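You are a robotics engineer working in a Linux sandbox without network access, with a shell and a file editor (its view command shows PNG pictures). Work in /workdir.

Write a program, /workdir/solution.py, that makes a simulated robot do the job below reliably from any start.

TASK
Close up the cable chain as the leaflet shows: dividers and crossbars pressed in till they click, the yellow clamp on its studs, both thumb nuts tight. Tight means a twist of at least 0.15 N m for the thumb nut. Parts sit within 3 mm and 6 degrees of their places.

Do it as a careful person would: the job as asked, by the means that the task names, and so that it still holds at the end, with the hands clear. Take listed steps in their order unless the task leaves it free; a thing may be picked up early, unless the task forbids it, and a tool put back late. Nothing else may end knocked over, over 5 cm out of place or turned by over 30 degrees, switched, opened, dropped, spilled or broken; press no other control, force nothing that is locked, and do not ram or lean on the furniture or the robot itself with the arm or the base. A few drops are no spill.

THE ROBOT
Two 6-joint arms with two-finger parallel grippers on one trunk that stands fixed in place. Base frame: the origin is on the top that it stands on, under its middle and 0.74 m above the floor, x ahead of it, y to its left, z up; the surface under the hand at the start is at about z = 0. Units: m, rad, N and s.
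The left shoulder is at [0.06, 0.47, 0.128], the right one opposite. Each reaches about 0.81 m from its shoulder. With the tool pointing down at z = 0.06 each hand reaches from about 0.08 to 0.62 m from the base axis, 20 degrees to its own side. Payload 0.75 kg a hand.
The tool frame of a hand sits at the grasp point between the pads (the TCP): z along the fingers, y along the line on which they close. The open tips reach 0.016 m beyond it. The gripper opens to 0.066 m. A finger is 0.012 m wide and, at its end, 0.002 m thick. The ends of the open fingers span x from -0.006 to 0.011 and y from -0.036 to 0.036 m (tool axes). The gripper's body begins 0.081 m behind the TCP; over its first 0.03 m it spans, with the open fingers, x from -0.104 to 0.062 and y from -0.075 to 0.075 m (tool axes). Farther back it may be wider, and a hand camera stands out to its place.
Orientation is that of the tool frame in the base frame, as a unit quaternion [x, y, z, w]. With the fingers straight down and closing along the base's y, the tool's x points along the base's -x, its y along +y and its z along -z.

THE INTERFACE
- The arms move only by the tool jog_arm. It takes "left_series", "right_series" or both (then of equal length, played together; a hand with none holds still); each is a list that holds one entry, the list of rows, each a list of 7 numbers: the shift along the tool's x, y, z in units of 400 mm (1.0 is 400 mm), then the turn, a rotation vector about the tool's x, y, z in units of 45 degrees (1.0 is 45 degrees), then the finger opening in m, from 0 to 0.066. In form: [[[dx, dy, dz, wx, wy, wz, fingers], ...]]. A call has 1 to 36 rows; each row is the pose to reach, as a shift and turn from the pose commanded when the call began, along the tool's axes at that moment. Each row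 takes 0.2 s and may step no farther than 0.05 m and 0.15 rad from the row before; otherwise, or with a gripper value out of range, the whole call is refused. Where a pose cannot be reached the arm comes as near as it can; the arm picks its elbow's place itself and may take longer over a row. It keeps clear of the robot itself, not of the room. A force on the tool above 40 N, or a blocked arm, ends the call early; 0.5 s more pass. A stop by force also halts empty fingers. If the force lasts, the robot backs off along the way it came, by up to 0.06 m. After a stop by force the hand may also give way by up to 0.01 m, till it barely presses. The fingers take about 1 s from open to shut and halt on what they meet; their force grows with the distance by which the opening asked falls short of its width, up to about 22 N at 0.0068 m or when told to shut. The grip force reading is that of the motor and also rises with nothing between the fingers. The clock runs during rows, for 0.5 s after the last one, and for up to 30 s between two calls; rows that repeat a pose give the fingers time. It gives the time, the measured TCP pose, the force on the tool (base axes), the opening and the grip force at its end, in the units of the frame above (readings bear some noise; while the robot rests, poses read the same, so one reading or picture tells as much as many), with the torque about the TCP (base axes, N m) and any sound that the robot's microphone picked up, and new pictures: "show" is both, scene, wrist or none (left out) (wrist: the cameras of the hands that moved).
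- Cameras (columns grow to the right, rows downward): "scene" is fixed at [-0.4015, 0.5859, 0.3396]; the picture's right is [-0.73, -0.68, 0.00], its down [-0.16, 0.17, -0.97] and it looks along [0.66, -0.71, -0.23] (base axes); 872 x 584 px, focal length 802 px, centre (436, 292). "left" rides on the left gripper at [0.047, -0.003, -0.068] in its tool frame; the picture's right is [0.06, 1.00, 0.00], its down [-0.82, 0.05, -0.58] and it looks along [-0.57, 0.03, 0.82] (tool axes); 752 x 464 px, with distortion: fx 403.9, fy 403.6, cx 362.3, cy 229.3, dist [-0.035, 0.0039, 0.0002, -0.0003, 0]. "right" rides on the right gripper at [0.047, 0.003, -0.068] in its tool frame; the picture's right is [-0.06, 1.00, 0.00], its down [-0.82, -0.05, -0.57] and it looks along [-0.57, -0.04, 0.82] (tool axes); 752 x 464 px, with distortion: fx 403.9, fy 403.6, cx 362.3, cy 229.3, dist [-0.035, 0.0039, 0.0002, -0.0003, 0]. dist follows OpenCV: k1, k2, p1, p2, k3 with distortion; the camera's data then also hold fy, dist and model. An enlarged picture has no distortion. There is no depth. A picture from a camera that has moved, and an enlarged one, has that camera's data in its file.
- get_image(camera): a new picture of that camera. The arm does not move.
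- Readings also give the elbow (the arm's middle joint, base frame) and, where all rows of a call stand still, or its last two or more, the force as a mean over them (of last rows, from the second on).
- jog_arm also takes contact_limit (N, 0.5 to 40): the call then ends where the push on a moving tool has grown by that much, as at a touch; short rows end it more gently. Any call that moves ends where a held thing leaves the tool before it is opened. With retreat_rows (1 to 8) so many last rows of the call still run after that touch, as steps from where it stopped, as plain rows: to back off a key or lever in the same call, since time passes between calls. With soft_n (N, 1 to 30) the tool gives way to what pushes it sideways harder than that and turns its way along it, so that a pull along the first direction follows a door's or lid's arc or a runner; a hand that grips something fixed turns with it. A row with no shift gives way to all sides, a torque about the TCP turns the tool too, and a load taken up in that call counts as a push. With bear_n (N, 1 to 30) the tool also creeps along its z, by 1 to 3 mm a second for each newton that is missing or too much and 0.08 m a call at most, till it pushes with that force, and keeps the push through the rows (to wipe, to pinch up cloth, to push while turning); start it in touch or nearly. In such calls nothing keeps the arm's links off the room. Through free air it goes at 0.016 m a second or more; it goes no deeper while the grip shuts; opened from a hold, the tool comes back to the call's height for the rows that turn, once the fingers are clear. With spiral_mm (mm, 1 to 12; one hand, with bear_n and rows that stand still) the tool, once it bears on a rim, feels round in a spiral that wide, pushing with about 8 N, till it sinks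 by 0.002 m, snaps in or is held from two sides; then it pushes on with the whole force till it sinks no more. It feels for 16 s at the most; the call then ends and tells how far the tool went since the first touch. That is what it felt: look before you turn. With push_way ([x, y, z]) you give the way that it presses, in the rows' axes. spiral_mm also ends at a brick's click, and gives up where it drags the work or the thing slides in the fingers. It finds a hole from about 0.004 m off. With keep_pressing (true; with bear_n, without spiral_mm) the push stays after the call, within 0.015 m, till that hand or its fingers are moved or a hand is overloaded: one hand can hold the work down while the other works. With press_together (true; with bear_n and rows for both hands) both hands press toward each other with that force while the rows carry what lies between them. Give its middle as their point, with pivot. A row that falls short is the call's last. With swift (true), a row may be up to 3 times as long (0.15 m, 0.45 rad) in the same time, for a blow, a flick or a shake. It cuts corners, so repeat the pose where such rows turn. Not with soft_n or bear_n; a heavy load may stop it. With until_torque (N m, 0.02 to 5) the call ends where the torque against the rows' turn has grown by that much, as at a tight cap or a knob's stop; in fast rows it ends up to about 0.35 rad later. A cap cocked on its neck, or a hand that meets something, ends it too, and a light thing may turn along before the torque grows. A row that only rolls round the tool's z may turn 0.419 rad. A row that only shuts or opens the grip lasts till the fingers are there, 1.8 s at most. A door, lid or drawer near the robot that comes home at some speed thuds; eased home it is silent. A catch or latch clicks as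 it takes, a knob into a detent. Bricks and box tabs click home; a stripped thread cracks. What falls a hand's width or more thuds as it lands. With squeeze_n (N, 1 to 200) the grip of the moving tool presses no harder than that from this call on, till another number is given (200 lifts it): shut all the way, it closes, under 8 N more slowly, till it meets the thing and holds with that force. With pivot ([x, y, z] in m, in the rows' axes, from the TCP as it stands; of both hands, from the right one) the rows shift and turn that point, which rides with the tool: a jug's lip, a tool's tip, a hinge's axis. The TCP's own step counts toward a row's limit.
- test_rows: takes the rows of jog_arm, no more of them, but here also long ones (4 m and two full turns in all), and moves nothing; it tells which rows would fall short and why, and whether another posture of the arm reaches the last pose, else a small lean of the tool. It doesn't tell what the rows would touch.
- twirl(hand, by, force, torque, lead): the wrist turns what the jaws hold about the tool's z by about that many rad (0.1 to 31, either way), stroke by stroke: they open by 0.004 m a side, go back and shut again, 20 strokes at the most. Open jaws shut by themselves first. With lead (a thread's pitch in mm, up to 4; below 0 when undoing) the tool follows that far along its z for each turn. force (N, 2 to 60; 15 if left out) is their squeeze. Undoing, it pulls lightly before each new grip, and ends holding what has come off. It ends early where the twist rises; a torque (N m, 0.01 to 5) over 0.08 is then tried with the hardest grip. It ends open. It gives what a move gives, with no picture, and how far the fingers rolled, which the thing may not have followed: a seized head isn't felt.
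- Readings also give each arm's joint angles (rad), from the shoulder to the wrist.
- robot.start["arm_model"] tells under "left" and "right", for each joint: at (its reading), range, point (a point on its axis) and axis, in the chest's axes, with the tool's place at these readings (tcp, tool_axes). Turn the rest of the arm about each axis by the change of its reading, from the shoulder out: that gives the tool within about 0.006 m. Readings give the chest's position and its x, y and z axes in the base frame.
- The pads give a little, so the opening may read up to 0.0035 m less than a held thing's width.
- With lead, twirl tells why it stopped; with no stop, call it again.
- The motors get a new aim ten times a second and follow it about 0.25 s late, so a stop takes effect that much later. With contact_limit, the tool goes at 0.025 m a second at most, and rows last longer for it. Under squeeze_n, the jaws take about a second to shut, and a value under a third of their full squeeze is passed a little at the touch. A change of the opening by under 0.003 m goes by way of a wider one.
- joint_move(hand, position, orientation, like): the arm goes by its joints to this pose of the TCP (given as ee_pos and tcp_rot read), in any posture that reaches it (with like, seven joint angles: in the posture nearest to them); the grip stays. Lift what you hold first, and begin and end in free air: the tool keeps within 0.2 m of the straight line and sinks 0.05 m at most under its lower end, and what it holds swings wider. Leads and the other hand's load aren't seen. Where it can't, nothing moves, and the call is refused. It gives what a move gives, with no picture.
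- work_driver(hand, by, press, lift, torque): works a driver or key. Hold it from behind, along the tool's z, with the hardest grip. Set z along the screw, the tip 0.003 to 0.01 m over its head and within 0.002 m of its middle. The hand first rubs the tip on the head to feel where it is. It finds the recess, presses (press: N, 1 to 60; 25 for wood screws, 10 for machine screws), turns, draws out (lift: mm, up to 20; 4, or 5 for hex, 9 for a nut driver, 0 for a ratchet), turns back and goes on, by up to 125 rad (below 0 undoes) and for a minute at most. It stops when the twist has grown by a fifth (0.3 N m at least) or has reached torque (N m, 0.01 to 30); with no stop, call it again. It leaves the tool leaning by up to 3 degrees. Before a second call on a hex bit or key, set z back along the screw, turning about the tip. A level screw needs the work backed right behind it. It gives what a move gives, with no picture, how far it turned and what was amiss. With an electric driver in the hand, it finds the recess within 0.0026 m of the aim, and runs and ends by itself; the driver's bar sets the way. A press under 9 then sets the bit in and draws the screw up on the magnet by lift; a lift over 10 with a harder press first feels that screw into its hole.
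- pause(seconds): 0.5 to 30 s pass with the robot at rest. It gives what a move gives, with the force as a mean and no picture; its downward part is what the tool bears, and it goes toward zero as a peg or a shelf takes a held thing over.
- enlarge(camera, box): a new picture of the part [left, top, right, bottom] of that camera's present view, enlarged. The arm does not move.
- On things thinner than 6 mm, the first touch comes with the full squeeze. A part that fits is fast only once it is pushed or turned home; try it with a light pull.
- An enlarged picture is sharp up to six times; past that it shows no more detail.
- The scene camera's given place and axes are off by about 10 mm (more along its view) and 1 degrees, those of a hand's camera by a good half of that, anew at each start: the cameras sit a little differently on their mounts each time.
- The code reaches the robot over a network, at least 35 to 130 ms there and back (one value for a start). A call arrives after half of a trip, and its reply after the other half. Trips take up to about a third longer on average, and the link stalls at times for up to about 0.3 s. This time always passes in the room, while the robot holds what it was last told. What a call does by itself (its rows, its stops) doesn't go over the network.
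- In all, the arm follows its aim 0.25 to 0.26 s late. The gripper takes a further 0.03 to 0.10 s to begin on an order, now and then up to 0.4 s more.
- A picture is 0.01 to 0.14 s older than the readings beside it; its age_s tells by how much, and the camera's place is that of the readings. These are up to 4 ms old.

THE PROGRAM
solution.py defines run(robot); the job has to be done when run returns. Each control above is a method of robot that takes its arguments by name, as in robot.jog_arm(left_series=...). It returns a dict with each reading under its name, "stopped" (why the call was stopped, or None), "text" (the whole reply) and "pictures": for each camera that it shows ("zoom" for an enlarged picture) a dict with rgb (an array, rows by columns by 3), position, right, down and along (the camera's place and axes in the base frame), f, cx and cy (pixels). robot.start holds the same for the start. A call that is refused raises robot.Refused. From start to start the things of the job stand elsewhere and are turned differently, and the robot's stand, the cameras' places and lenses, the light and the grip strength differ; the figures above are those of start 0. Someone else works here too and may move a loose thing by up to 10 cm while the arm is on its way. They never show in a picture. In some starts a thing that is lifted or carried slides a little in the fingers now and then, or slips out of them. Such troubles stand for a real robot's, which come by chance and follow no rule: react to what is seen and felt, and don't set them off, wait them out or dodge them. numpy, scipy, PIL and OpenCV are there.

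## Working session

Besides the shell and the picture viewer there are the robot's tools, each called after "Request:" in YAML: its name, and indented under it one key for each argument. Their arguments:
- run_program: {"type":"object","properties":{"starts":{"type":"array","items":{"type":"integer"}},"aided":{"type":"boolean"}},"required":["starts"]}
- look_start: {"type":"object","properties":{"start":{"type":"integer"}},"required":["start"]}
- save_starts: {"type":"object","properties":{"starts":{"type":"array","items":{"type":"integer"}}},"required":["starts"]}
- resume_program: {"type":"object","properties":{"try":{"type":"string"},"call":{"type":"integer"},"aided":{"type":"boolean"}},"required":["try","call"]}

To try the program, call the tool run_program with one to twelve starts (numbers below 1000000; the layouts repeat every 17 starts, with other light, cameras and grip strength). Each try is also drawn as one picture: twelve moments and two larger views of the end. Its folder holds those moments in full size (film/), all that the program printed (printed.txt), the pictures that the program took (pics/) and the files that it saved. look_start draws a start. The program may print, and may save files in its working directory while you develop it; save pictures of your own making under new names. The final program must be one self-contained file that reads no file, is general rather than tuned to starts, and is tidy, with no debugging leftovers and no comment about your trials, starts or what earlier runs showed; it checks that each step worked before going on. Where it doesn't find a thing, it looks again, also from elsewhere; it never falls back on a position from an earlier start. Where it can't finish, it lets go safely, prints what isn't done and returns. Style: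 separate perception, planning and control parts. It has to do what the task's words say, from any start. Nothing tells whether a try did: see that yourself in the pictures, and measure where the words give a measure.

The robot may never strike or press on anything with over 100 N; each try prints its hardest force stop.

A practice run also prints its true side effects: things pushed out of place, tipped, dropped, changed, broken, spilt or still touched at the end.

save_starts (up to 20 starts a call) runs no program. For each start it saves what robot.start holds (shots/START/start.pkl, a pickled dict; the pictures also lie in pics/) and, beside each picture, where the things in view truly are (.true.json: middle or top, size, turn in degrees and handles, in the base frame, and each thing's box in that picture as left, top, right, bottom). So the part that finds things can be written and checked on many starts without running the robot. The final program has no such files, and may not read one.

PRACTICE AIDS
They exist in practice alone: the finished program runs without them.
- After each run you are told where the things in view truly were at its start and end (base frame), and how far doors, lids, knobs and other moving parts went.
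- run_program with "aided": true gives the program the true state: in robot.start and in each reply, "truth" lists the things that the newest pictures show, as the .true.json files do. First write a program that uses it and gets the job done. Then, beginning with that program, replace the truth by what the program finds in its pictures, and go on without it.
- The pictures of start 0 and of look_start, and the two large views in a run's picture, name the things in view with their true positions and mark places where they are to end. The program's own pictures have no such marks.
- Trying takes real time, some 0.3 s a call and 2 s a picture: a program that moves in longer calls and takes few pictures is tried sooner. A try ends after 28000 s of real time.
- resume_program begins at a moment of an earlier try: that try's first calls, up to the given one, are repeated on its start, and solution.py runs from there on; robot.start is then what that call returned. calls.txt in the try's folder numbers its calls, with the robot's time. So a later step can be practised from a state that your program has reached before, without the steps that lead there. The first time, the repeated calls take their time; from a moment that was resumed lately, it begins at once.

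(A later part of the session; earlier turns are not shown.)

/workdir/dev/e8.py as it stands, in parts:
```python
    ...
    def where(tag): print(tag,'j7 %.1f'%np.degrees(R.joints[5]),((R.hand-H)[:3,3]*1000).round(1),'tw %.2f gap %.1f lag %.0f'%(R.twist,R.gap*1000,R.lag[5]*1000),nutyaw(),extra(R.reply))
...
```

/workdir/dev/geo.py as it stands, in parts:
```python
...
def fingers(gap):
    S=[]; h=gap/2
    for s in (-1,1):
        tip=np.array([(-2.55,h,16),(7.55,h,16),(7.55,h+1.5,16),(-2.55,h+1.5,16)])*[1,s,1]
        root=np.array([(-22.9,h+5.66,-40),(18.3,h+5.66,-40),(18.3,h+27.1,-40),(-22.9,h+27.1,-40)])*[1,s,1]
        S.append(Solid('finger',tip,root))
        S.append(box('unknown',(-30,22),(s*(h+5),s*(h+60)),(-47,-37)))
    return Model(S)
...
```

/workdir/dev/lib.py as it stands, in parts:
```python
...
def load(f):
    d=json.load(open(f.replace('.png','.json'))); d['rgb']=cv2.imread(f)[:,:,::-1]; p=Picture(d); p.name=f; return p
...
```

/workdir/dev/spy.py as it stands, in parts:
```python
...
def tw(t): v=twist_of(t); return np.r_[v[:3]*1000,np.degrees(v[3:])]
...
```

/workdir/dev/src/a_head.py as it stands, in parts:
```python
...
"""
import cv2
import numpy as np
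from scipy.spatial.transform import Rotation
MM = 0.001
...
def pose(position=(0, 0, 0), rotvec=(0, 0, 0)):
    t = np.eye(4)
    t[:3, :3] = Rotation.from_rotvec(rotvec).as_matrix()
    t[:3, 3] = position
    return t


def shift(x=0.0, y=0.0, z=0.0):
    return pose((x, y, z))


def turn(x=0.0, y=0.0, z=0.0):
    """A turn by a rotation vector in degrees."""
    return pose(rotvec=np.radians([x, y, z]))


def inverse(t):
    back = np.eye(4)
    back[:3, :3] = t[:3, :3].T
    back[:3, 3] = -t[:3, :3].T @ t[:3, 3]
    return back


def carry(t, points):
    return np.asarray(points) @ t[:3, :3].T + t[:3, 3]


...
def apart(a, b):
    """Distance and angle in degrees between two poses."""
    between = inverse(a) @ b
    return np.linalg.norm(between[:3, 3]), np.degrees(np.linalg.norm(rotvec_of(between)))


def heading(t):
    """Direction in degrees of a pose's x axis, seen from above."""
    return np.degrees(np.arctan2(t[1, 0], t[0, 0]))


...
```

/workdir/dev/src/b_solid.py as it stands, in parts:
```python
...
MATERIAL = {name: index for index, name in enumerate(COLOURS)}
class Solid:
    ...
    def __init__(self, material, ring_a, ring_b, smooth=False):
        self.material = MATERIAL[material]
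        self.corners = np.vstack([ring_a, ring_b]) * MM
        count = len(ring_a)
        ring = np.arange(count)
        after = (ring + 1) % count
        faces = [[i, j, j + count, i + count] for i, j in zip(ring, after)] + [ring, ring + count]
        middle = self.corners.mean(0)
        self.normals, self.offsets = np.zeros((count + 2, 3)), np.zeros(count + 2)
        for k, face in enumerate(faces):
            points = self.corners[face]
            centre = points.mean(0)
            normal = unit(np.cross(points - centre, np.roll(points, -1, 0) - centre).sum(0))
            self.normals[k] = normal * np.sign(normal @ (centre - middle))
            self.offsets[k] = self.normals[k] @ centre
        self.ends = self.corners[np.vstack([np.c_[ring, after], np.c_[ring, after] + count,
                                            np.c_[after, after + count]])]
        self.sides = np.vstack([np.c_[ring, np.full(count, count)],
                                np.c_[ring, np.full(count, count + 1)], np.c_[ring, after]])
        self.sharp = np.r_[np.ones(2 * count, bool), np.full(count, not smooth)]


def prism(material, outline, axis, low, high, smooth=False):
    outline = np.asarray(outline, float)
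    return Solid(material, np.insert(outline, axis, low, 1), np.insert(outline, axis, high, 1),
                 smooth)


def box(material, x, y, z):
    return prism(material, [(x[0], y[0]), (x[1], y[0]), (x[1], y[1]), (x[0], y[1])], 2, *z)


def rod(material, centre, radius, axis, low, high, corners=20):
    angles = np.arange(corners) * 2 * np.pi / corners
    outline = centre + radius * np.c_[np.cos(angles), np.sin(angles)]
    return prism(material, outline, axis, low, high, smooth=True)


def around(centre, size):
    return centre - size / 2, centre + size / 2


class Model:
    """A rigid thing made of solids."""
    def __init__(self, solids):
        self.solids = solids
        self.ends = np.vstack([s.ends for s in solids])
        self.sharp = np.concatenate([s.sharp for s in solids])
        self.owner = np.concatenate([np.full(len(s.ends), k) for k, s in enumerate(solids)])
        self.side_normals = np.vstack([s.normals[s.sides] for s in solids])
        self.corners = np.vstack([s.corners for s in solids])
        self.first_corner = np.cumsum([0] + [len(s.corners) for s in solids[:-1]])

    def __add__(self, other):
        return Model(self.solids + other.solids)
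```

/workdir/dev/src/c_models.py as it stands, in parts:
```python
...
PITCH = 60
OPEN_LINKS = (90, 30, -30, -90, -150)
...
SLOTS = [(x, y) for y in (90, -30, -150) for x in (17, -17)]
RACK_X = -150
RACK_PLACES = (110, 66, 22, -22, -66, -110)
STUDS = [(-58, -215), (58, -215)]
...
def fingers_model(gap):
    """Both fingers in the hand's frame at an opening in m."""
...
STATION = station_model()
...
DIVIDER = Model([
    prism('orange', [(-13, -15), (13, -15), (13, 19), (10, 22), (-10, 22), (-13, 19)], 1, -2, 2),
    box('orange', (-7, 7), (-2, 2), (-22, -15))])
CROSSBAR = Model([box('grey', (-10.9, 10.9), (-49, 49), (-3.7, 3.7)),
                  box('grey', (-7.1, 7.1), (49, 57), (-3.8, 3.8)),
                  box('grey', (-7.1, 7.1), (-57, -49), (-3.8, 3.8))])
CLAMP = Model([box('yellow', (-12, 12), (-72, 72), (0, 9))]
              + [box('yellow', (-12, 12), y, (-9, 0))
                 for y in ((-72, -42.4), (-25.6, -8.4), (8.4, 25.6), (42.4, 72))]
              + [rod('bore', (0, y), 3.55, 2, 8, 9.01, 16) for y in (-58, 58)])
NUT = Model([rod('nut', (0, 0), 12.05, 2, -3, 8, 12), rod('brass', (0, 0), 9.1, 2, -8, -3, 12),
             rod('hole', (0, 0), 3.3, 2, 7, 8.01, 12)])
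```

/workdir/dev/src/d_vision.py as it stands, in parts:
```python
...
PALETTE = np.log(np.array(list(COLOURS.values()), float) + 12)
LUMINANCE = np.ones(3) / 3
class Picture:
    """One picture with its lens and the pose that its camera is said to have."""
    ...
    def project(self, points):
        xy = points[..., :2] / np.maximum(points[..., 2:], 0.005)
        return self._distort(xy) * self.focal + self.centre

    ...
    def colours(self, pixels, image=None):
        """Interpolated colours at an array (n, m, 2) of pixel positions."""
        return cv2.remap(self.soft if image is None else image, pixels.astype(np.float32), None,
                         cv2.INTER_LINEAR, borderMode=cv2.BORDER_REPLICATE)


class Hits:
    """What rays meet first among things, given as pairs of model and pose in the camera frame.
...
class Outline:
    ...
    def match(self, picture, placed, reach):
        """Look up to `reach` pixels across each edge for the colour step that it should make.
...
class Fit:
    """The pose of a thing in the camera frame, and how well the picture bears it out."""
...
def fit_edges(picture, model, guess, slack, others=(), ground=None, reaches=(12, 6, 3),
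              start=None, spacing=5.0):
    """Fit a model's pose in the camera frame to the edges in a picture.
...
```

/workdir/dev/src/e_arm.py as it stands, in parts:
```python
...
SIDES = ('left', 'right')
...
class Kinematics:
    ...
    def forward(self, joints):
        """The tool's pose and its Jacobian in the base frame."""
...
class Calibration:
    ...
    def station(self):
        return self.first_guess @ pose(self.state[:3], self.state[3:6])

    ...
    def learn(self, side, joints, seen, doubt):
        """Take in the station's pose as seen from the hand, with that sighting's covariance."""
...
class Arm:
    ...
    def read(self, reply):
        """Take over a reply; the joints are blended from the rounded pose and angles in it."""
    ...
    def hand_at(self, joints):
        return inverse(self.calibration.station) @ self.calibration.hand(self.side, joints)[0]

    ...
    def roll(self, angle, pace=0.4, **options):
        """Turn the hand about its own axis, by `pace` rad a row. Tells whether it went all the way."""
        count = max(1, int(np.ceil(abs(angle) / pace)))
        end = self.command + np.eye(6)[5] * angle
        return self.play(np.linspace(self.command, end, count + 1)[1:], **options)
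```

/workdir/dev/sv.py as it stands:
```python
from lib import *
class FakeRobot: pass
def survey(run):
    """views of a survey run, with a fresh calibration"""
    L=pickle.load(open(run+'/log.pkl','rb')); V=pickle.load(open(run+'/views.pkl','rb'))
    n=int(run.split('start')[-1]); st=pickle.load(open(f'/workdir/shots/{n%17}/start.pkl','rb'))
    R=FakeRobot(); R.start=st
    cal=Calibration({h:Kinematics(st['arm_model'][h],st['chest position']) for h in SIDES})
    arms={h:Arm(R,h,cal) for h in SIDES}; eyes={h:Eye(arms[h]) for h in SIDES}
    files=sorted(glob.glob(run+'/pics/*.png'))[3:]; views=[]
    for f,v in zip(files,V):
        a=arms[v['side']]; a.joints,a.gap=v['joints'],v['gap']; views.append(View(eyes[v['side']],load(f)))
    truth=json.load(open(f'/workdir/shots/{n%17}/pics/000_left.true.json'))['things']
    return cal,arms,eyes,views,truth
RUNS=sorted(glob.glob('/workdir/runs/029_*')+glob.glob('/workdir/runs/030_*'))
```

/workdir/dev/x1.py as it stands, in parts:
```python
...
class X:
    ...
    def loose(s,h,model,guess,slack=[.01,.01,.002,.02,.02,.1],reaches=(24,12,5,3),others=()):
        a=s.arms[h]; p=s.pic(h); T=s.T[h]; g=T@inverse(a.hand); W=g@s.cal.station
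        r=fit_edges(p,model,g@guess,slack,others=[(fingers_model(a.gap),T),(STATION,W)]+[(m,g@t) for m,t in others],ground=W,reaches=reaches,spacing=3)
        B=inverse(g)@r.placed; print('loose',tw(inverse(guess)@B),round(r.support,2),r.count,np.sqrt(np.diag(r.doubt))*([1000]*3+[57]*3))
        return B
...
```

```bash
cd /workdir/dev; python3 - <<'E'
s=open('src/c_models.py').read()
s+='''
# The leaflet is a folded card with its frame in the middle of its front foot.
LEAFLET = Model([prism('unknown', [(0, 0), (193, 0), (128, 265)], 1, -210, 210)])

# The fixed parts of the robot, in the base frame.
ROBOT = Model([rod('unknown', (0, 0), 47, 2, 0, 45, 12), rod('unknown', (0, 0), 36, 2, 0, 100, 12),
               prism('unknown', [(-20, 90), (20, 90), (-130, 500), (-170, 500)], 1, -20, 20)]
              + [rod('unknown', (60, y), radius, 2, 0, top, 12) for y in (-470, 470)
                 for radius, top in ((108, 15), (68, 190))])
'''
open('src/c_models.py','w').write(s)
E
cat > src/f_find.py <<'E'


# ======================================================================================
# Perception: the hand cameras, and finding things by their colours
# ======================================================================================

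# A colour's warmth, greenness and lightness, taken from its logarithm and counted from the
# table's, hardly depend on light and camera. A tone is a range for each of the three.
TONE_AXES = np.array([[1, 0, -1], [-0.5, 1, -0.5], LUMINANCE]).T
TONES = {
    'table': ((-0.12, 0.1), (-0.05, 0.08), (-0.7, 0.4)),
    'grey': ((-0.05, 0.12), (-0.22, -0.06), (0.05, 1.0)),
    'dark': ((-0.06, 0.14), (-0.22, -0.06), (-1.6, -0.12)),
    'yellow': ((0.45, 3.0), (0.07, 1.0), (-0.9, 1.0)),
    'orange': ((0.65, 3.0), (-0.33, 0.05), (-1.0, 0.3)),
    'red': ((0.6, 3.0), (-1.5, -0.35), (-1.4, 0.3)),
    'green': ((-1.0, -0.15), (0.2, 1.0), (-1.0, 0.4)),
    'blue': ((-2.0, -0.45), (-0.4, 0.05), (-1.2, 0.3)),
}

# A chart is a view of the table from straight above, with rows along x and columns along y.
CELL = 2.5 * MM
CHART = np.stack(np.meshgrid(np.arange(-0.5, 0.7, CELL), np.arange(-0.7, 0.7, CELL),
                             indexing='ij'), -1)


def has_tone(colours, tone, margin=0.0):
    low, high = np.transpose(TONES[tone])
    return np.all((colours > low - margin) & (colours < high + margin), -1)


class Pattern:
    """How a thing looks from above: rectangles (mm) that should or should not have a tone.

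    Each patch is a tone, a weight and its rectangles. A perfect match scores 1.
    """

    def __init__(self, height, yaws, patches):
        self.height, self.yaws, self.patches = height * MM, yaws, patches
        self.tones = {tone for tone, _, _ in patches}
        farthest = max(np.hypot(*np.abs(area).max(1)) for _, _, areas in patches for area in areas)
        self.radius = int(np.ceil(farthest * MM / CELL))

    def stencils(self, yaw):
        steps = np.arange(-self.radius, self.radius + 1) * CELL / MM
        x, y = np.moveaxis(np.stack(np.meshgrid(steps, steps, indexing='ij'), -1)
                           @ turn(z=yaw)[:2, :2], -1, 0)
        stencils = {tone: np.zeros(x.shape, np.float32) for tone in self.tones}
        for tone, weight, areas in self.patches:
            inside = np.any([(x >= xs[0]) & (x <= xs[1]) & (y >= ys[0]) & (y <= ys[1])
                             for xs, ys in areas], 0)
            stencils[tone] += weight * inside / inside.sum()
        return stencils

    def search(self, charts, least, most=8):
        """Scores and poses on the table of the best matches in charts of each tone."""
        rows, columns = np.nonzero(np.any([chart != 0 for chart in charts.values()], 0))
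        if not len(rows):
            return []
        window = np.s_[rows.min():rows.max() + 1, columns.min():columns.max() + 1]
        scores = np.array([sum(cv2.filter2D(charts[tone][window], -1, stencil,
                                            borderType=cv2.BORDER_CONSTANT)
                               for tone, stencil in self.stencils(yaw).items())
                           for yaw in self.yaws])
        best, places, matches = scores.max(0), CHART[window], []
        while best.max() > least and len(matches) < most:
            cell = np.unravel_index(best.argmax(), best.shape)
            placed = shift(*places[cell]) @ turn(z=self.yaws[scores[:, cell[0], cell[1]].argmax()])
            matches.append((best[cell], placed))
            offsets = np.abs((places - places[cell]) @ placed[:2, :2])
            best[np.all(offsets < (0.018, self.radius * CELL), -1)] = -1
        return matches


def blob_pattern(tone, width, length, height, yaws):
    """The pattern of a plain rectangle that stands out from what is around it."""
    x, y = width / 2, length / 2
    rim = [((s * (x + 9) - 3, s * (x + 9) + 3), (-y, y)) for s in (-1, 1)]
    ends = [((-x, x), (s * (y + 9) - 4, s * (y + 9) + 4)) for s in (-1, 1)]
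    return Pattern(height, yaws, [(tone, 0.65, [((2 - x, x - 2), (2 - y, y - 2))]),
                                  (tone, -0.25, rim), (tone, -0.1, ends)])


HOSES = (('blue', -34), ('green', 0), ('red', 34))
STATION_PATTERN = Pattern(20, range(-30, 31, 2), [
    *((tone, 0.2, [(around(x, 12), (-250, 200))]) for tone, x in HOSES),
    *((tone, -0.07, [(around(x, 12), y) for y in ((-310, -255), (205, 260))]) for tone, x in HOSES),
    ('yellow', 0.19, [(around(x, 12), y) for _, x in HOSES for y in ((-272, -252), (202, 222))])])
LEAFLET_PATTERN = Pattern(0, range(-20, 21, 2), [
    ('table', 0.35, [((-20, -2), (-210, 210))]), ('table', -0.45, [((2, 40), (-208, 208))]),
    ('table', 0.2, [((0, 60), y) for y in ((-240, -213), (213, 240))])])


class Eye:
    """A hand's camera. `mount` is the hand's pose in the camera frame."""

    def __init__(self, arm):
        self.arm = arm
        stated = Picture(arm.robot.start['pictures'][arm.side]).stated
        self.mount = inverse(stated) @ arm.kinematics.forward(arm.joints)[0]

    def shoot(self):
        side = self.arm.side
        return View(self, Picture(self.arm.robot.get_image(camera=side)['pictures'][side]))

    def find_mount(self, views):
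        """Measure the mount by the outline of the fingers. Tells whether they were recognised."""
        offsets = np.vstack([np.zeros(3), np.eye(3), -np.eye(3)]) * 7 * MM
        best = max((fit_edges(view.picture, fingers_model(view.gap), self.mount,
                              [8 * MM] * 3 + [0.006] * 3, reaches=(30, 12, 5, 3), spacing=3,
                              ground=self.mount @ shift(z=0.2) @ turn(x=180),
                              start=shift(*offset) @ self.mount)
                    for view in views for offset in offsets), key=lambda fit: fit.count)
        if best.support > 0.5:
            self.mount = best.placed
        return best.support > 0.5


class View:
    """A hand camera's picture. Its poses are in the station's frame as that is known by now.

    `known` is a list of the things known to be there, as pairs of model and pose.
    """

    def __init__(self, eye, picture):
        self.eye, self.picture = eye, picture
        self.joints, self.gap = eye.arm.joints, eye.arm.gap

    @property
    def hand(self):
        return self.eye.arm.hand_at(self.joints)

    @property
    def ground(self):
        """The station's pose in the camera frame."""
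        return self.eye.mount @ inverse(self.hand)

    def _before_camera(self, known):
        ground = self.ground
        return ([(fingers_model(self.gap), self.eye.mount)]
                + [(model, ground @ placed) for model, placed in known])

    def fit(self, model, guess, slack, known, start=None, **options):
        """Fit a model to the picture, beginning at `start` or else at the guess."""
        ground = self.ground
        fit = fit_edges(self.picture, model, ground @ guess, slack, self._before_camera(known),
                        None if model is STATION else ground,
                        start=None if start is None else ground @ start, **options)
        return Fit(inverse(ground) @ fit.placed, fit.support, fit.count, fit.doubt)

    def sort_colours(self, known, step=2):
        """Tones seen and expected on a grid of pixels, and how high what is expected there lies."""
        picture, ground = self.picture, self.ground
        pixels = np.stack(np.meshgrid(np.arange(0, picture.width, step),
                                      np.arange(0, picture.height, step)), -1)
        rays = picture.rays(pixels.reshape(-1, 2))
        hits = Hits(rays, self._before_camera(known), ground)
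        heights = carry(inverse(ground), rays * hits.depth[:, None])[:, 2].reshape(pixels.shape[:2])
        blind = ((hits.thing == 0) | (hits.material == MATERIAL['unknown'])
                 | (hits.upward < 0) | (rays @ ground[:3, 2] > -0.42 * np.linalg.norm(rays, axis=1)))
        blind = cv2.dilate(blind.reshape(heights.shape).astype(np.uint8), np.ones((5, 5))) > 0
        seen = np.log(picture.colours(pixels) + 12) @ TONE_AXES
        bare = seen[~blind & (hits.thing == -1).reshape(heights.shape)]
        table = PALETTE[MATERIAL['table']] @ TONE_AXES
        expected = (hits.expected() @ TONE_AXES - table).reshape(seen.shape)
        for spread in ((0.25, 0.08, 0.9), (0.08, 0.04, 0.4)):
            alike = bare[np.all(np.abs(bare - table) < spread, 1)]
            table = np.median(alike, 0) if len(alike) > 50 else table
        return seen - table, expected, np.where(blind, np.nan, heights)

    def charts(self, pattern, sorted_colours):
        """For each of a pattern's tones: 1 where it shows though not explained by what is known,
        -1 where it is plainly absent, and 0 where that cannot be told."""
        seen, expected, heights = sorted_colours
        points = carry(self.ground, np.insert(CHART, 2, pattern.height, -1))
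        pixels = self.picture.project(points) * seen.shape[1] / self.picture.width
        pixels[points[..., 2] < 0.5 * np.linalg.norm(points, axis=-1)] = -9
        charts = {}
        for tone in pattern.tones:
            explained = has_tone(expected, tone, 0.06) & (heights > 0.5 * MM)
            shown = has_tone(seen, tone)
            votes = (shown & ~explained & ~np.isnan(heights)) * 1.0 - (~shown & (heights < 0.012))
            charts[tone] = cv2.remap(votes.astype(np.float32), pixels.astype(np.float32), None,
                                     cv2.INTER_LINEAR)
        return charts
E
cat > t16.py <<'E'
from sv import *
for run in RUNS:
    cal,arms,eyes,views,truth=survey(run)
    d=np.array([t['centre'] for t in truth if 'divider' in t['name']]); W=shift(d[0,0]+.15,d[:,1].mean())
    t=time.time(); print(run[-3:],end=' ')
    for v in views:
        m=STATION_PATTERN.search(v.charts(STATION_PATTERN,v.sort_colours([])),0.1,1)
        print('%.2f(%.0f,%.0f,%.0f)'%(m[0][0],*tw(inverse(W)@m[0][1])[[0,1,5]]) if m else '-',end=' ')
    print(round(time.time()-t,1))
E
time python3 t16.py
```

```text
102 - - 0.35(8,-3,-2) 0.24(-7,30,-2) 0.28(8,10,-2) 0.46(8,15,-2) - - 0.22(-30,60,4) 0.47(-27,2,0) 0.20(-37,-10,2) 0.52(-10,-8,0) 9.6
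103 - - 0.33(10,5,-2) 0.38(-7,12,-2) 0.22(3,7,-2) 0.54(3,12,-2) 0.12(-295,-515,-2) - 0.30(-12,-0,0) 0.21(-12,-30,0) 0.23(-17,-8,0) 0.51(-7,-3,0) 9.6
104 - - 0.37(-2,7,-4) 0.33(-10,27,-2) 0.21(10,17,-2) 0.34(13,15,-2) 0.15(-282,-433,-30) - 0.35(-10,-108,-4) 0.51(5,17,-2) 0.33(-2,10,-2) 0.44(-2,7,-2) 9.2
105 - - 0.20(-25,2,2) 0.37(-5,-5,4) 0.21(-22,20,4) 0.35(-7,10,4) - 0.14(-175,-198,30) 0.41(5,-3,-2) 0.25(8,-113,0) 0.24(13,5,-2) 0.27(3,2,0) 9.1
106 - - 0.30(-7,22,2) 0.39(25,15,4) - 0.47(15,-3,4) - - 0.27(-17,5,-4) 0.22(5,-30,-4) 0.29(-10,-8,-2) 0.46(5,7,-4) 9.3
107 - - 0.16(-27,-10,0) - - 0.27(-5,2,0) - - 0.36(8,-3,2) 0.44(-2,-3,2) 0.24(8,-75,2) 0.30(0,-0,2) 9.4
108 - - 0.26(5,12,-2) 0.31(5,12,0) 0.14(23,200,-2) 0.22(13,12,0) - - 0.34(0,2,2) 0.21(-7,-30,2) 0.25(-7,12,2) 0.32(-10,7,2) 8.9
109 - - 0.22(-10,12,2) - 0.13(-5,7,2) 0.40(-2,2,2) - - 0.33(0,-40,-2) 0.46(18,-13,-2) 0.17(15,-180,-2) 0.56(18,-3,-2) 8.9
110 - - 0.20(-25,7,2) 0.52(-2,7,4) - 0.37(-5,7,4) - - 0.33(-10,-10,-2) - 0.21(-5,-18,-2) 0.32(5,-8,-2) 9.4
111 - - 0.17(-7,20,0) 0.41(0,7,2) 0.17(-2,57,2) 0.34(0,12,2) - - 0.37(-7,10,-4) - 0.30(3,10,-2) 0.28(8,15,-2) 9.2
112 - - 0.32(8,7,0) - 0.16(8,17,-2) 0.30(15,15,0) 0.15(3,-78,2) - 0.35(18,17,4) 0.62(8,-18,2) 0.24(23,-25,2) 0.54(15,-23,2) 9.0
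113 - - 0.18(-42,-20,2) - 0.13(-40,10,2) 0.31(-10,-0,2) - - 0.34(-15,35,0) 0.48(-32,10,4) 0.11(-5,-215,4) 0.30(0,5,4) 8.5
114 - - 0.32(0,10,-2) 0.39(-7,5,0) 0.25(0,12,0) 0.36(0,15,0) - - 0.45(-5,10,4) 0.30(-30,-30,4) 0.32(-17,-5,4) 0.38(-5,-13,4) 7.1
115 - - 0.21(-30,-18,-4) 0.35(-42,7,-4) 0.19(-37,15,-4) 0.48(-10,10,-2) - - 0.40(8,-5,-2) 0.27(10,-55,-2) 0.35(13,-0,-2) 0.59(8,-0,-2) 7.0
116 - - 0.15(-20,7,-6) - 0.16(-2,25,-4) 0.16(5,17,-2) 0.11(-320,-415,-26) - 0.17(3,-38,2) 0.40(-10,-5,2) 0.23(0,-28,2) 0.23(5,-15,0) 7.5
117 - - 0.28(-12,2,6) 0.34(23,-13,4) 0.19(8,-5,6) 0.34(3,-15,4) - - 0.39(5,20,2) 0.20(-17,-30,4) 0.26(-12,17,2) 0.29(-7,5,4) 9.1
118 - - 0.29(10,105,-2) 0.42(10,20,0) 0.13(25,12,0) 0.41(18,15,0) - - 0.42(-10,5,4) 0.13(-12,-78,2) 0.18(-10,-3,4) 0.38(-5,-5,4) 9.7
real	2m34.279s
user	2m54.068s
sys	0m1.109s
```

```bash
cd /workdir/dev; python3 - <<'E'
s=open('src/f_find.py').read()
a=s.index('    def sort_colours(')
s=s[:a]+'''
class Tones:
    """The tones seen in a view, beside those to be expected from what is known."""

    STEP = 2.0

    def __init__(self, view, known):
        picture, self.ground = view.picture, view.ground
        shape = (int(picture.height / self.STEP), int(picture.width / self.STEP))
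        self.lens = np.eye(3)
        self.lens[:2] = np.c_[np.diag(picture.focal), picture.centre] / self.STEP
        rays = np.stack([*np.indices(shape)[::-1], np.ones(shape)], -1) @ np.linalg.inv(self.lens).T
        hits = Hits(rays.reshape(-1, 3), view.before_camera(known), self.ground)
        descent = rays @ self.ground[:3, 2]
        self.heights = inverse(self.ground)[2, 3] + descent * hits.depth.reshape(shape)
        blind = (((hits.thing == 0) | (hits.material == MATERIAL['unknown'])).reshape(shape)
                 | (descent > -0.42 * np.linalg.norm(rays, axis=-1)))
        self.clear = cv2.dilate(blind.astype(np.uint8), np.ones((5, 5))) == 0
        seen = np.log(picture.colours(picture.project(rays)) + 12) @ TONE_AXES
        bare = seen[self.clear & (hits.thing == -1).reshape(shape)]
        table = PALETTE[MATERIAL['table']] @ TONE_AXES
        self.expected = (hits.expected() @ TONE_AXES - table).reshape(seen.shape)
        for spread in ((0.25, 0.08, 0.9), (0.08, 0.04, 0.4)):
            alike = bare[np.all(np.abs(bare - table) < spread, 1)]
            table = np.median(alike, 0) if len(alike) > 50 else table
        self.seen = seen - table

    def chart(self, tone, height):
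        """Where a tone shows at a height: 1 if nothing known explains it, -1 where it is plainly
        absent, and 0 where that cannot be told."""
        shown = has_tone(self.seen, tone)
        explained = has_tone(self.expected, tone, 0.06) & (self.heights > 0.5 * MM)
        votes = self.clear * (1.0 * (shown & ~explained) - (~shown & (self.heights < 0.012)))
        cells = np.array([[0, CELL, CHART[0, 0, 0]], [CELL, 0, CHART[0, 0, 1]],
                          [0, 0, height], [0, 0, 1]])
        return cv2.warpPerspective(votes.astype(np.float32), self.lens @ self.ground[:3] @ cells,
                                   CHART.shape[1::-1], flags=cv2.INTER_LINEAR | cv2.WARP_INVERSE_MAP)

    def search(self, pattern, least, most=8):
        return pattern.search({tone: self.chart(tone, pattern.height) for tone in pattern.tones},
                              least, most)
'''
s=s.replace('_before_camera','before_camera')
s=s.replace("    return np.all((colours > low - margin) & (colours < high + margin), -1)","    return cv2.inRange(colours, low - margin, high + margin) > 0")
open('src/f_find.py','w').write(s)
E
cat > src/g_bench.py <<'E'


# ======================================================================================
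# Perception: what lies where on the bench
# ======================================================================================

class Kind:
    """A kind of loose part. Sizes are in mm, angles in degrees.

    `width` is what the fingers span and `rest` how high its middle lies on the table. It looks
    the same after a turn by `symmetry`. Each of the `holds` is a place for the fingertips in its
    frame with the hand's heading. `radius` tells how far from its middle it has to fit.
    """

    def __init__(self, name, model, pattern, width, rest, symmetry, holds, radius, slack):
        self.name, self.model, self.pattern, self.holds = name, model, pattern, holds
        self.width, self.rest, self.radius = width * MM, rest * MM, radius * MM
        self.symmetry = symmetry
        self.slack = np.r_[np.multiply(slack[:3], MM), np.radians(slack[3:])]


DIVIDERS = Kind('divider', DIVIDER, None, 4, 22, 180, [(0, 0, 2, 0)], 7, (3, 3, 2, 3, 3, 5))
CROSSBARS = Kind('crossbar', CROSSBAR, blob_pattern('grey', 22, 110, 11, range(-90, 90, 10)),
                 21.8, 4, 180, [(0, 24, -2, -90)], 53, (10, 10, 6, 6, 6, 10))
CLAMPS = Kind('clamp', CLAMP, blob_pattern('yellow', 24, 144, 15, range(-90, 90, 10)),
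              24, 9, 180, [(0, -28, -3, 90)], 58, (10, 10, 3, 2, 2, 10))
NUTS = Kind('thumb nut', NUT, blob_pattern('dark', 23, 23, 12, [0]),
            23.3, 8, 30, [(-2.5, 0, -2, 15)], 3, (10, 10, 3, 3, 3, 30))
NEEDED = {DIVIDERS: len(SLOTS), CROSSBARS: len(OPEN_LINKS), CLAMPS: 1, NUTS: len(STUDS)}


class Part:
    """A part with its pose, and how many points of its outline were found there."""

    def __init__(self, kind, placed, evidence=0):
        self.kind, self.placed, self.evidence = kind, placed, evidence


class Bench:
    """What is known about the things on the bench, in the station's frame."""

    def __init__(self, calibration):
        self.calibration = calibration
        self.loose, self.fitted = [], []
        self.leaflet = None

    def known(self, without=()):
        """All known things as pairs of model and pose."""
        things = [(STATION, np.eye(4)), (ROBOT, inverse(self.calibration.station))]
        things += [(LEAFLET, self.leaflet)] if self.leaflet is not None else []
        return things + [(part.kind.model, part.placed) for part in self.loose + self.fitted
                         if part not in without]

    def missing(self, kind):
        return NEEDED[kind] - sum(part.kind is kind for part in self.loose + self.fitted)

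    def _fit_station(self, view, others, start=None, reaches=(12, 5, 3)):
        return view.fit(STATION, np.eye(4), [0.05] * 3 + [0.15] * 3, self.known()[1:] + others,
                        start, reaches=reaches)

    def _learn(self, view, fit):
        trusted = fit.support > 0.55 and fit.count > 120
        if trusted:
            self.calibration.learn(view.eye.arm.side, view.joints,
                                   inverse(view.hand) @ fit.placed, 4 * fit.doubt)
        return trusted

    def sight(self, view, others=()):
        """Improve the calibration with a view of the station. Tells whether it was recognised."""
        return any(self._learn(view, self._fit_station(view, list(others), reaches=reaches))
                   for reaches in ((12, 5, 3), (30, 16, 8, 4, 3)))

    def find_station(self, views):
        """Find the station in the views of one hand that is not calibrated yet."""
        matches = sorted(((score, placed, view) for view in views for score, placed
                          in Tones(view, []).search(STATION_PATTERN, 0.12, 1)), key=lambda m: -m[0])
        fits = [(self._fit_station(view, [], placed @ shift(y=slip * MM), (24, 12, 6, 3)), view)
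                for _, placed, view in matches[:2] for slip in (0, -PITCH, PITCH)]
        if not fits:
            return False
        fit, best = max(fits, key=lambda pair: pair[0].support ** 2 * pair[0].count)
        if not self.calibration.last_joints:
            level = shift(*fit.placed[:2, 3]) @ turn(z=heading(fit.placed))
            self.calibration.first_guess, fit.placed = level, inverse(level) @ fit.placed
        if not self._learn(best, fit):
            return False
        for _, _, view in matches:
            if view is not best:
                self.sight(view)
        return True

    def find_leaflet(self, views):
        """The leaflet stands behind the chain, where the bare table is seen to end."""
        charts = np.array([Tones(view, self.known()).chart('table', 0) for view in views])
        bare = np.where(charts.max(0) > 0.5, 1, charts.min(0))
        bare[(CHART[..., 0] < 0.065) | (CHART[..., 0] > 0.25)] = 0
        for _, placed in LEAFLET_PATTERN.search({'table': bare}, 0.3, 1):
            self.leaflet = placed

    def measure(self, view, part, others=(), reaches=(20, 10, 5, 3), slack=None):
        """Fit a part that should be about where it is thought to be. Tells whether it is there."""
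        fit = view.fit(part.kind.model, part.placed, part.kind.slack if slack is None else slack,
                       self.known([part]) + list(others), reaches=reaches, spacing=2.5)
        found = fit.support > 0.55 and fit.count > 15
        if found:
            part.placed, part.evidence = fit.placed, fit.count
        return found

    def _admit(self, part):
        """Add a part, or let it stand in for a less well seen one at the same place."""
        for other in self.loose + self.fitted:
            offset = (inverse(other.placed) @ part.placed)[:3, 3]
            if other.kind is part.kind and np.hypot(offset[0], offset[1] / 1.2) < 0.02:
                if other in self.loose and part.evidence > other.evidence:
                    other.placed, other.evidence = part.placed, part.evidence
                return
        self.loose.append(part)

    def discover(self, view, kinds):
        """Add the loose parts of these kinds that a view shows."""
        tones = Tones(view, self.known(self.loose))
        for kind in kinds:
            if kind is DIVIDERS:
                guesses = [shift(RACK_X * MM, y * MM, 0.026) for y in RACK_PLACES]
            else:
                guesses = [shift(z=kind.rest) @ placed for _, placed in tones.search(kind.pattern, 0.55)]
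            for guess in guesses:
                fit = view.fit(kind.model, guess, kind.slack, self.known(self.loose),
                               reaches=(10, 5, 3), spacing=2.5)
                if fit.support > 0.55 and fit.count > 15:
                    self._admit(Part(kind, fit.placed, fit.count))
E
cat > t17.py <<'E'
from sv import *
KN={'hose clamp':CLAMPS,'hose divider':DIVIDERS,'crossbar':CROSSBARS,'thumb nut':NUTS}
def alltruth(n):
    T={}
    for f in glob.glob(f'/workdir/shots/{n}/pics/*.true.json'):
        for t in json.load(open(f))['things']: T[t['name'],tuple(t['centre'])]=t
    return list(T.values())
for run in RUNS[int(sys.argv[1])::int(sys.argv[2])]:
    cal,arms,eyes,views,_=survey(run); truth=alltruth(int(run[-3:])%17)
    d=np.array([t['centre'] for t in truth if 'divider' in t['name']]); W=shift(d[0,0]+.15,d[:,1].mean())
    B=Bench(cal); t=time.time(); ok=[]
    for h in SIDES:
        vs=[v for v in views if v.eye is eyes[h]]
        ok+=[eyes[h].find_mount(vs[:4:3]),B.find_station(vs)]
    t1=time.time(); B.find_leaflet(views); t2=time.time()
    for v in views: B.discover(v,NEEDED)
    print(run[-3:],all(ok),tw(inverse(W)@cal.station).round(1),'t %.1f %.1f %.1f'%(t1-t,t2-t1,time.time()-t2),[B.missing(k) for k in NEEDED])
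    used=[]; out=''
    for x in truth:
        P=inverse(W)@shift(*x['centre'])@turn(z=x['yaw'])
        if 'leaf' in x['name']:
            out+=' leaflet %s'%(None if B.leaflet is None else tw(inverse(P@turn(z=90)@shift(x=-.0965))@B.leaflet)[[0,1,5]].round(0)); continue
        c=[p for p in B.loose if p.kind is KN[x['name']] and np.linalg.norm((p.placed-P)[:3,3])<0.03]
        if not c: out+=' MISS %s %s'%(x['name'],(P[:3,3]*1000).round(0)); continue
        used.append(c[0]); e=(c[0].placed-P)[:3,3]*1000
        if np.abs(e).max()>4: out+=' %s%s'%(x['name'][:5],e.round(0))
    for p in B.loose:
        if p not in used: out+=' EXTRA %s %s %d'%(p.kind.name,(p.placed[:3,3]*1000).round(0),p.evidence)
    print('    ',out)
E
export OMP_NUM_THREADS=1 OPENBLAS_NUM_THREADS=1; (python3 t17.py 0 2 > /tmp/a.txt 2>&1 & python3 t17.py 1 2 > /tmp/b.txt 2>&1; wait); cat /tmp/a.txt /tmp/b.txt
```

```text
102 True [ 6.1 -1.   0.5 -0.  -0.1  0.2] t 13.0 0.8 3.3 [0, 0, 0, 0]
      leaflet [0. 2. 1.]
104 True [-0.3 -4.6  0.   0.1 -0.  -0.8] t 12.8 0.8 3.5 [0, 0, 0, 0]
      leaflet [ 3. -2.  0.]
106 True [ 2.9 -1.2 -0.7 -0.   0.1 -0. ] t 12.6 0.7 3.2 [0, 0, 1, 0]
      MISS hose clamp [ 72. -84.   9.] leaflet [ 3. -1.  0.]
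108 True [ 2.5 -1.2  0.3 -0.  -0.1 -0.2] t 12.4 0.8 3.4 [0, 0, 0, 0]
      cross[-0.  2. -5.] leaflet [ 3. -2.  0.]
110 True [ 7.   0.5  0.3  0.  -0.  -0.1] t 10.0 0.6 2.4 [0, 0, 0, 0]
      hose [ 1. -1.  5.] leaflet [ 0. 20.  0.]
112 True [ 5.5  2.9  0.7  0.  -0.1 -0.2] t 10.0 0.6 2.7 [0, 0, 0, 0]
      cross[-5. -2. -0.] cross[-11.   3.   5.] leaflet [ 3. -1. -1.]
114 True [ 5.3 -0.5  0.  -0.   0.  -0.2] t 10.5 0.8 3.4 [0, 0, 0, 0]
      cross[-2.  2. -4.] leaflet [ 2. -1. -1.]
116 True [ 4.1 -3.3 -0.2  0.  -0.1 -0.6] t 13.3 0.8 3.6 [0, 0, 0, 0]
      cross[10. -2. 20.] cross[-0. -2. -4.]
118 True [ 2.1 -1.  -0.  -0.1 -0.1  0.2] t 13.3 0.8 3.6 [0, 0, 0, 0]
      cross[-3.  2. -4.] cross[-4.  3. -7.] cross[-1.  1. -7.] leaflet [ 4. -2.  1.]
103 True [ 4.8 -1.7  0.2  0.  -0.  -0.1] t 13.0 0.8 3.4 [0, 0, 0, 0]
      leaflet [ 4. -1.  0.]
105 True [ 2.1 -2.7 -0.   0.  -0.1 -0.5] t 12.1 0.7 3.4 [0, 0, 0, 0]
      leaflet [ 2. -2.  0.] EXTRA thumb nut [-269.   21.    8.] 73
107 True [ 2.4  1.6 -0.  -0.1 -0.1 -0.1] t 12.4 0.7 3.3 [0, 0, 0, 0]
      cross[-0.  2. -5.] leaflet [ 2. -2.  0.]
109 True [ 1.3 -0.1 -0.   0.  -0.  -0.4] t 12.6 0.8 3.4 [0, 0, 1, 0]
      MISS hose clamp [-185. -318.    9.]
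111 True [-0.1 -4.5 -0.3  0.  -0.1 -1. ] t 10.3 0.6 2.6 [0, 0, 0, 0]
      cross[-0.  1. -7.] leaflet [4. 0. 0.]
113 True [-2.1  0.3 -0.5 -0.1 -0.1 -0.1] t 9.7 0.6 2.5 [0, 1, 0, 0]
      MISS crossbar [145. 339.   4.] leaflet [ 1. -3.  0.]
115 True [ 2.9 -1.1 -0.1  0.   0.  -0.5] t 10.9 0.7 3.3 [0, 0, 0, 0]
      cross[-3. -9. 15.] leaflet [ 1.  0. -1.]
117 True [-4.9  1.5  1.4 -0.1 -0.4  0.1] t 13.3 0.8 3.5 [0, 0, 0, 0]
      hose [ 0. -3.  6.] leaflet [ 1.  2. -1.]
```

```bash
cd /workdir/dev; python3 - <<'E'
s=open('src/b_solid.py').read()
s=s.replace('''        self.first_corner = np.cumsum([0] + [len(s.corners) for s in solids[:-1]])

    def __add__(self, other):
        return Model(self.solids + other.solids)
''','''        self.first_corner = np.cumsum([0] + [len(s.corners) for s in solids[:-1]])
        self.normals = np.vstack([s.normals for s in solids])
        self.offsets = np.concatenate([s.offsets for s in solids])
        self.first_face = np.cumsum([0] + [len(s.offsets) for s in solids[:-1]])
        self.low, self.high = self.corners.min(0), self.corners.max(0)

    def distance(self, points, enough):
        """How near the points come to the model, up to `enough`; negative if one is inside."""
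        near = points[np.all((points > self.low - enough) & (points < self.high + enough), 1)]
        if not len(near):
            return enough
        beyond = self.normals @ near.T - self.offsets[:, None]
        return min(enough, np.maximum.reduceat(beyond, self.first_face).min())
''')
s=s.replace('''        self.sharp = np.r_[np.ones(2 * count, bool), np.full(count, not smooth)]
''','''        self.sharp = np.r_[np.ones(2 * count, bool), np.full(count, not smooth)]

    def surface(self, spacing):
        """Points spread over the sides and the two ends."""
        def between(a, b):
            return np.linspace(a, b, 2 + int(np.linalg.norm(a - b, axis=-1).max() / spacing))

        first, last = np.split(self.corners, 2)
        rings = [*between(first, last), *(ring for end in (first, last)
                                          for ring in between(end, end.mean(0))[1:-1])]
        return np.vstack([between(a, b)[:-1] for ring in rings
                          for a, b in zip(ring, np.roll(ring, 1, 0))])
''')
open('src/b_solid.py','w').write(s)

s=open('src/f_find.py').read()
s=s.replace('''
    def search(self, pattern, least, most=8):
        return pattern.search({tone: self.chart(tone, pattern.height) for tone in pattern.tones},
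                              least, most)
''','''
    def charts(self, pattern, raised=0.0):
        return {tone: self.chart(tone, pattern.height + raised) for tone in pattern.tones}
''')
open('src/f_find.py','w').write(s)

s=open('src/g_bench.py').read()
s=s.replace('''        matches = sorted(((score, placed, view) for view in views for score, placed
                          in Tones(view, []).search(STATION_PATTERN, 0.12, 1)), key=lambda m: -m[0])
''','''        matches = [(score, placed, view) for view in views for score, placed
                   in STATION_PATTERN.search(Tones(view, []).charts(STATION_PATTERN), 0.12, 1)]
        matches.sort(key=lambda match: -match[0])
''')
a=s.index('    def measure(self')
s=s[:a]+'''    def fit(self, view, part, starts=(np.eye(4),), reaches=(10, 5, 3), slack=None):
        """The best fit of a part about where it is thought to be, or None if it is not there.

        `starts` are changes of its pose to begin from, tried until one fits well.
        """
        fits = []
        for start in starts:
            fits.append(view.fit(part.kind.model, part.placed @ start,
                                 part.kind.slack if slack is None else slack, self.known([part]),
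                                 reaches=reaches, spacing=2.5))
            if fits[-1].support > 0.8 and fits[-1].count > 60:
                break
        fits = [fit for fit in fits if fit.support > 0.5 and fit.count > 15]
        return max(fits, key=lambda fit: fit.support * fit.count, default=None)

    def _admit(self, kind, placed, views):
        """Add a part if one of the views bears it out and it is not known already."""
        fits = [fit for view in views if (fit := self.fit(view, Part(kind, placed)))]
        if fits:
            placed = min(fits, key=lambda fit: np.trace(fit.doubt[:3, :3]) / fit.support ** 4).placed
            if all(part.kind is not kind or apart(part.placed, placed)[0] > 0.018
                   for part in self.loose + self.fitted):
                self.loose.append(Part(kind, placed))

    def find_dividers(self, views):
        """Add the dividers that stand in the rack."""
        for y in RACK_PLACES:
            self._admit(DIVIDERS, shift(RACK_X * MM, y * MM, 0.026), views)

    def discover(self, views, kinds, levels=(0.0,)):
        """Add new parts that the views show lying on the table or at other levels."""
        tones = [Tones(view, self.known()) for view in views]
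        for kind, level in itertools.product(kinds, levels):
            if kind.pattern is None:
                continue
            charts = np.array([each.chart(*kind.pattern.tones, kind.pattern.height + level)
                               for each in tones])
            merged = dict.fromkeys(kind.pattern.tones, np.clip(charts.sum(0), -1, 1))
            for _, placed in kind.pattern.search(merged, 0.55):
                near = np.linalg.norm(CHART - placed[:2, 3], axis=-1) < kind.radius + 0.01
                shown = np.maximum(charts[:, near], 0).sum(1)
                self._admit(kind, shift(z=kind.rest + level) @ placed,
                            [views[k] for k in np.argsort(-shown)[:3] if shown[k] > 0])
'''
s=s.replace('''    """A part with its pose, and how many points of its outline were found there."""

    def __init__(self, kind, placed, evidence=0):
        self.kind, self.placed, self.evidence = kind, placed, evidence
''','''    """A part of some kind with its pose, or a place where one belongs."""

    def __init__(self, kind, placed):
        self.kind, self.placed = kind, placed
        self.failed_holds = []
''')
open('src/g_bench.py','w').write(s)
s=open('src/a_head.py').read()
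s=s.replace('import cv2\n','import functools\nimport itertools\n\nimport cv2\n')
open('src/a_head.py','w').write(s)
E
sed -i 's/for v in views: B.discover(v,NEEDED)/B.find_dividers(views[2::3]); B.discover(views,NEEDED)/; s/ %s %d.%(p.kind.name,(p.placed\[:3,3\]\*1000).round(0),p.evidence)/ %s'"'"'%(p.kind.name,(p.placed[:3,3]*1000).round(0))/' t17.py
export OMP_NUM_THREADS=1 OPENBLAS_NUM_THREADS=1; (python3 t17.py 0 2 > /tmp/a.txt 2>&1 & python3 t17.py 1 2 > /tmp/b.txt 2>&1; wait); cat /tmp/a.txt /tmp/b.txt
```

```text
102 True [ 6.1 -1.   0.5 -0.  -0.1  0.2] t 11.4 0.6 2.0 [0, -1, 0, 0]
      leaflet [0. 2. 1.] EXTRA crossbar [457. 617.   7.]
104 True [-0.3 -4.6  0.   0.1 -0.  -0.8] t 10.6 0.6 2.0 [0, 0, 0, 0]
      leaflet [ 3. -2.  0.]
106 True [ 2.9 -1.2 -0.7 -0.   0.1 -0. ] t 11.8 0.8 2.5 [0, 0, 0, 0]
      leaflet [ 3. -1.  0.]
108 True [ 2.5 -1.2  0.3 -0.  -0.1 -0.2] t 13.5 0.8 2.8 [0, 0, 0, 0]
      cross[-0.  2. -5.] leaflet [ 3. -2.  0.]
110 True [ 7.   0.5  0.3  0.  -0.  -0.1] t 12.6 1.0 2.8 [0, 0, 0, 0]
      hose [ 1. -1.  5.] leaflet [ 0. 20.  0.]
112 True [ 5.5  2.9  0.7  0.  -0.1 -0.2] t 12.9 0.8 2.5 [0, -1, 0, 0]
      cross[-5. -2. -0.] cross[-5. -2. -0.] cross[-11.   2.   4.] leaflet [ 3. -1. -1.] EXTRA crossbar [440. 604.   7.]
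114 True [ 5.3 -0.5  0.  -0.   0.  -0.2] t 13.1 0.8 2.4 [0, 0, 0, 0]
      cross[-2. -5. -8.] leaflet [ 2. -1. -1.]
116 True [ 4.1 -3.3 -0.2  0.  -0.1 -0.6] t 13.1 0.8 2.2 [0, 1, 0, 0]
      cross[10. -2. 19.] MISS crossbar [134. 278.   4.]
118 True [ 2.1 -1.  -0.  -0.1 -0.1  0.2] t 13.4 0.8 2.4 [0, -1, 0, 0]
      cross[-3.  2. -4.] cross[-2.  1. -7.] cross[-1.  1. -7.] leaflet [ 4. -2.  1.] EXTRA crossbar [449. 627.   6.]
103 True [ 4.8 -1.7  0.2  0.  -0.  -0.1] t 11.4 0.6 1.9 [0, 0, 0, 0]
      leaflet [ 4. -1.  0.]
105 True [ 2.1 -2.7 -0.   0.  -0.1 -0.5] t 9.8 0.6 1.8 [0, 0, 0, 0]
      leaflet [ 2. -2.  0.] EXTRA thumb nut [-269.   21.    8.]
107 True [ 2.4  1.6 -0.  -0.1 -0.1 -0.1] t 10.6 0.8 2.4 [0, 0, 0, 0]
      leaflet [ 2. -2.  0.]
109 True [ 1.3 -0.1 -0.   0.  -0.  -0.4] t 13.7 0.8 2.2 [0, 0, 1, 0]
      MISS hose clamp [-185. -318.    9.]
111 True [-0.1 -4.5 -0.3  0.  -0.1 -1. ] t 13.6 0.7 2.5 [0, -1, 0, 0]
      cross[-1.  1. -7.] leaflet [4. 0. 0.] EXTRA crossbar [393. 586.   6.]
113 True [-2.1  0.3 -0.5 -0.1 -0.1 -0.1] t 13.0 0.8 2.4 [0, 0, 0, 0]
      leaflet [ 1. -3.  0.]
115 True [ 2.9 -1.1 -0.1  0.   0.  -0.5] t 13.5 0.8 2.3 [0, 0, 0, 0]
      leaflet [ 1.  0. -1.]
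117 True [-4.9  1.5  1.4 -0.1 -0.4  0.1] t 12.6 0.8 2.4 [0, 0, 0, 0]
      leaflet [ 1.  2. -1.]
```

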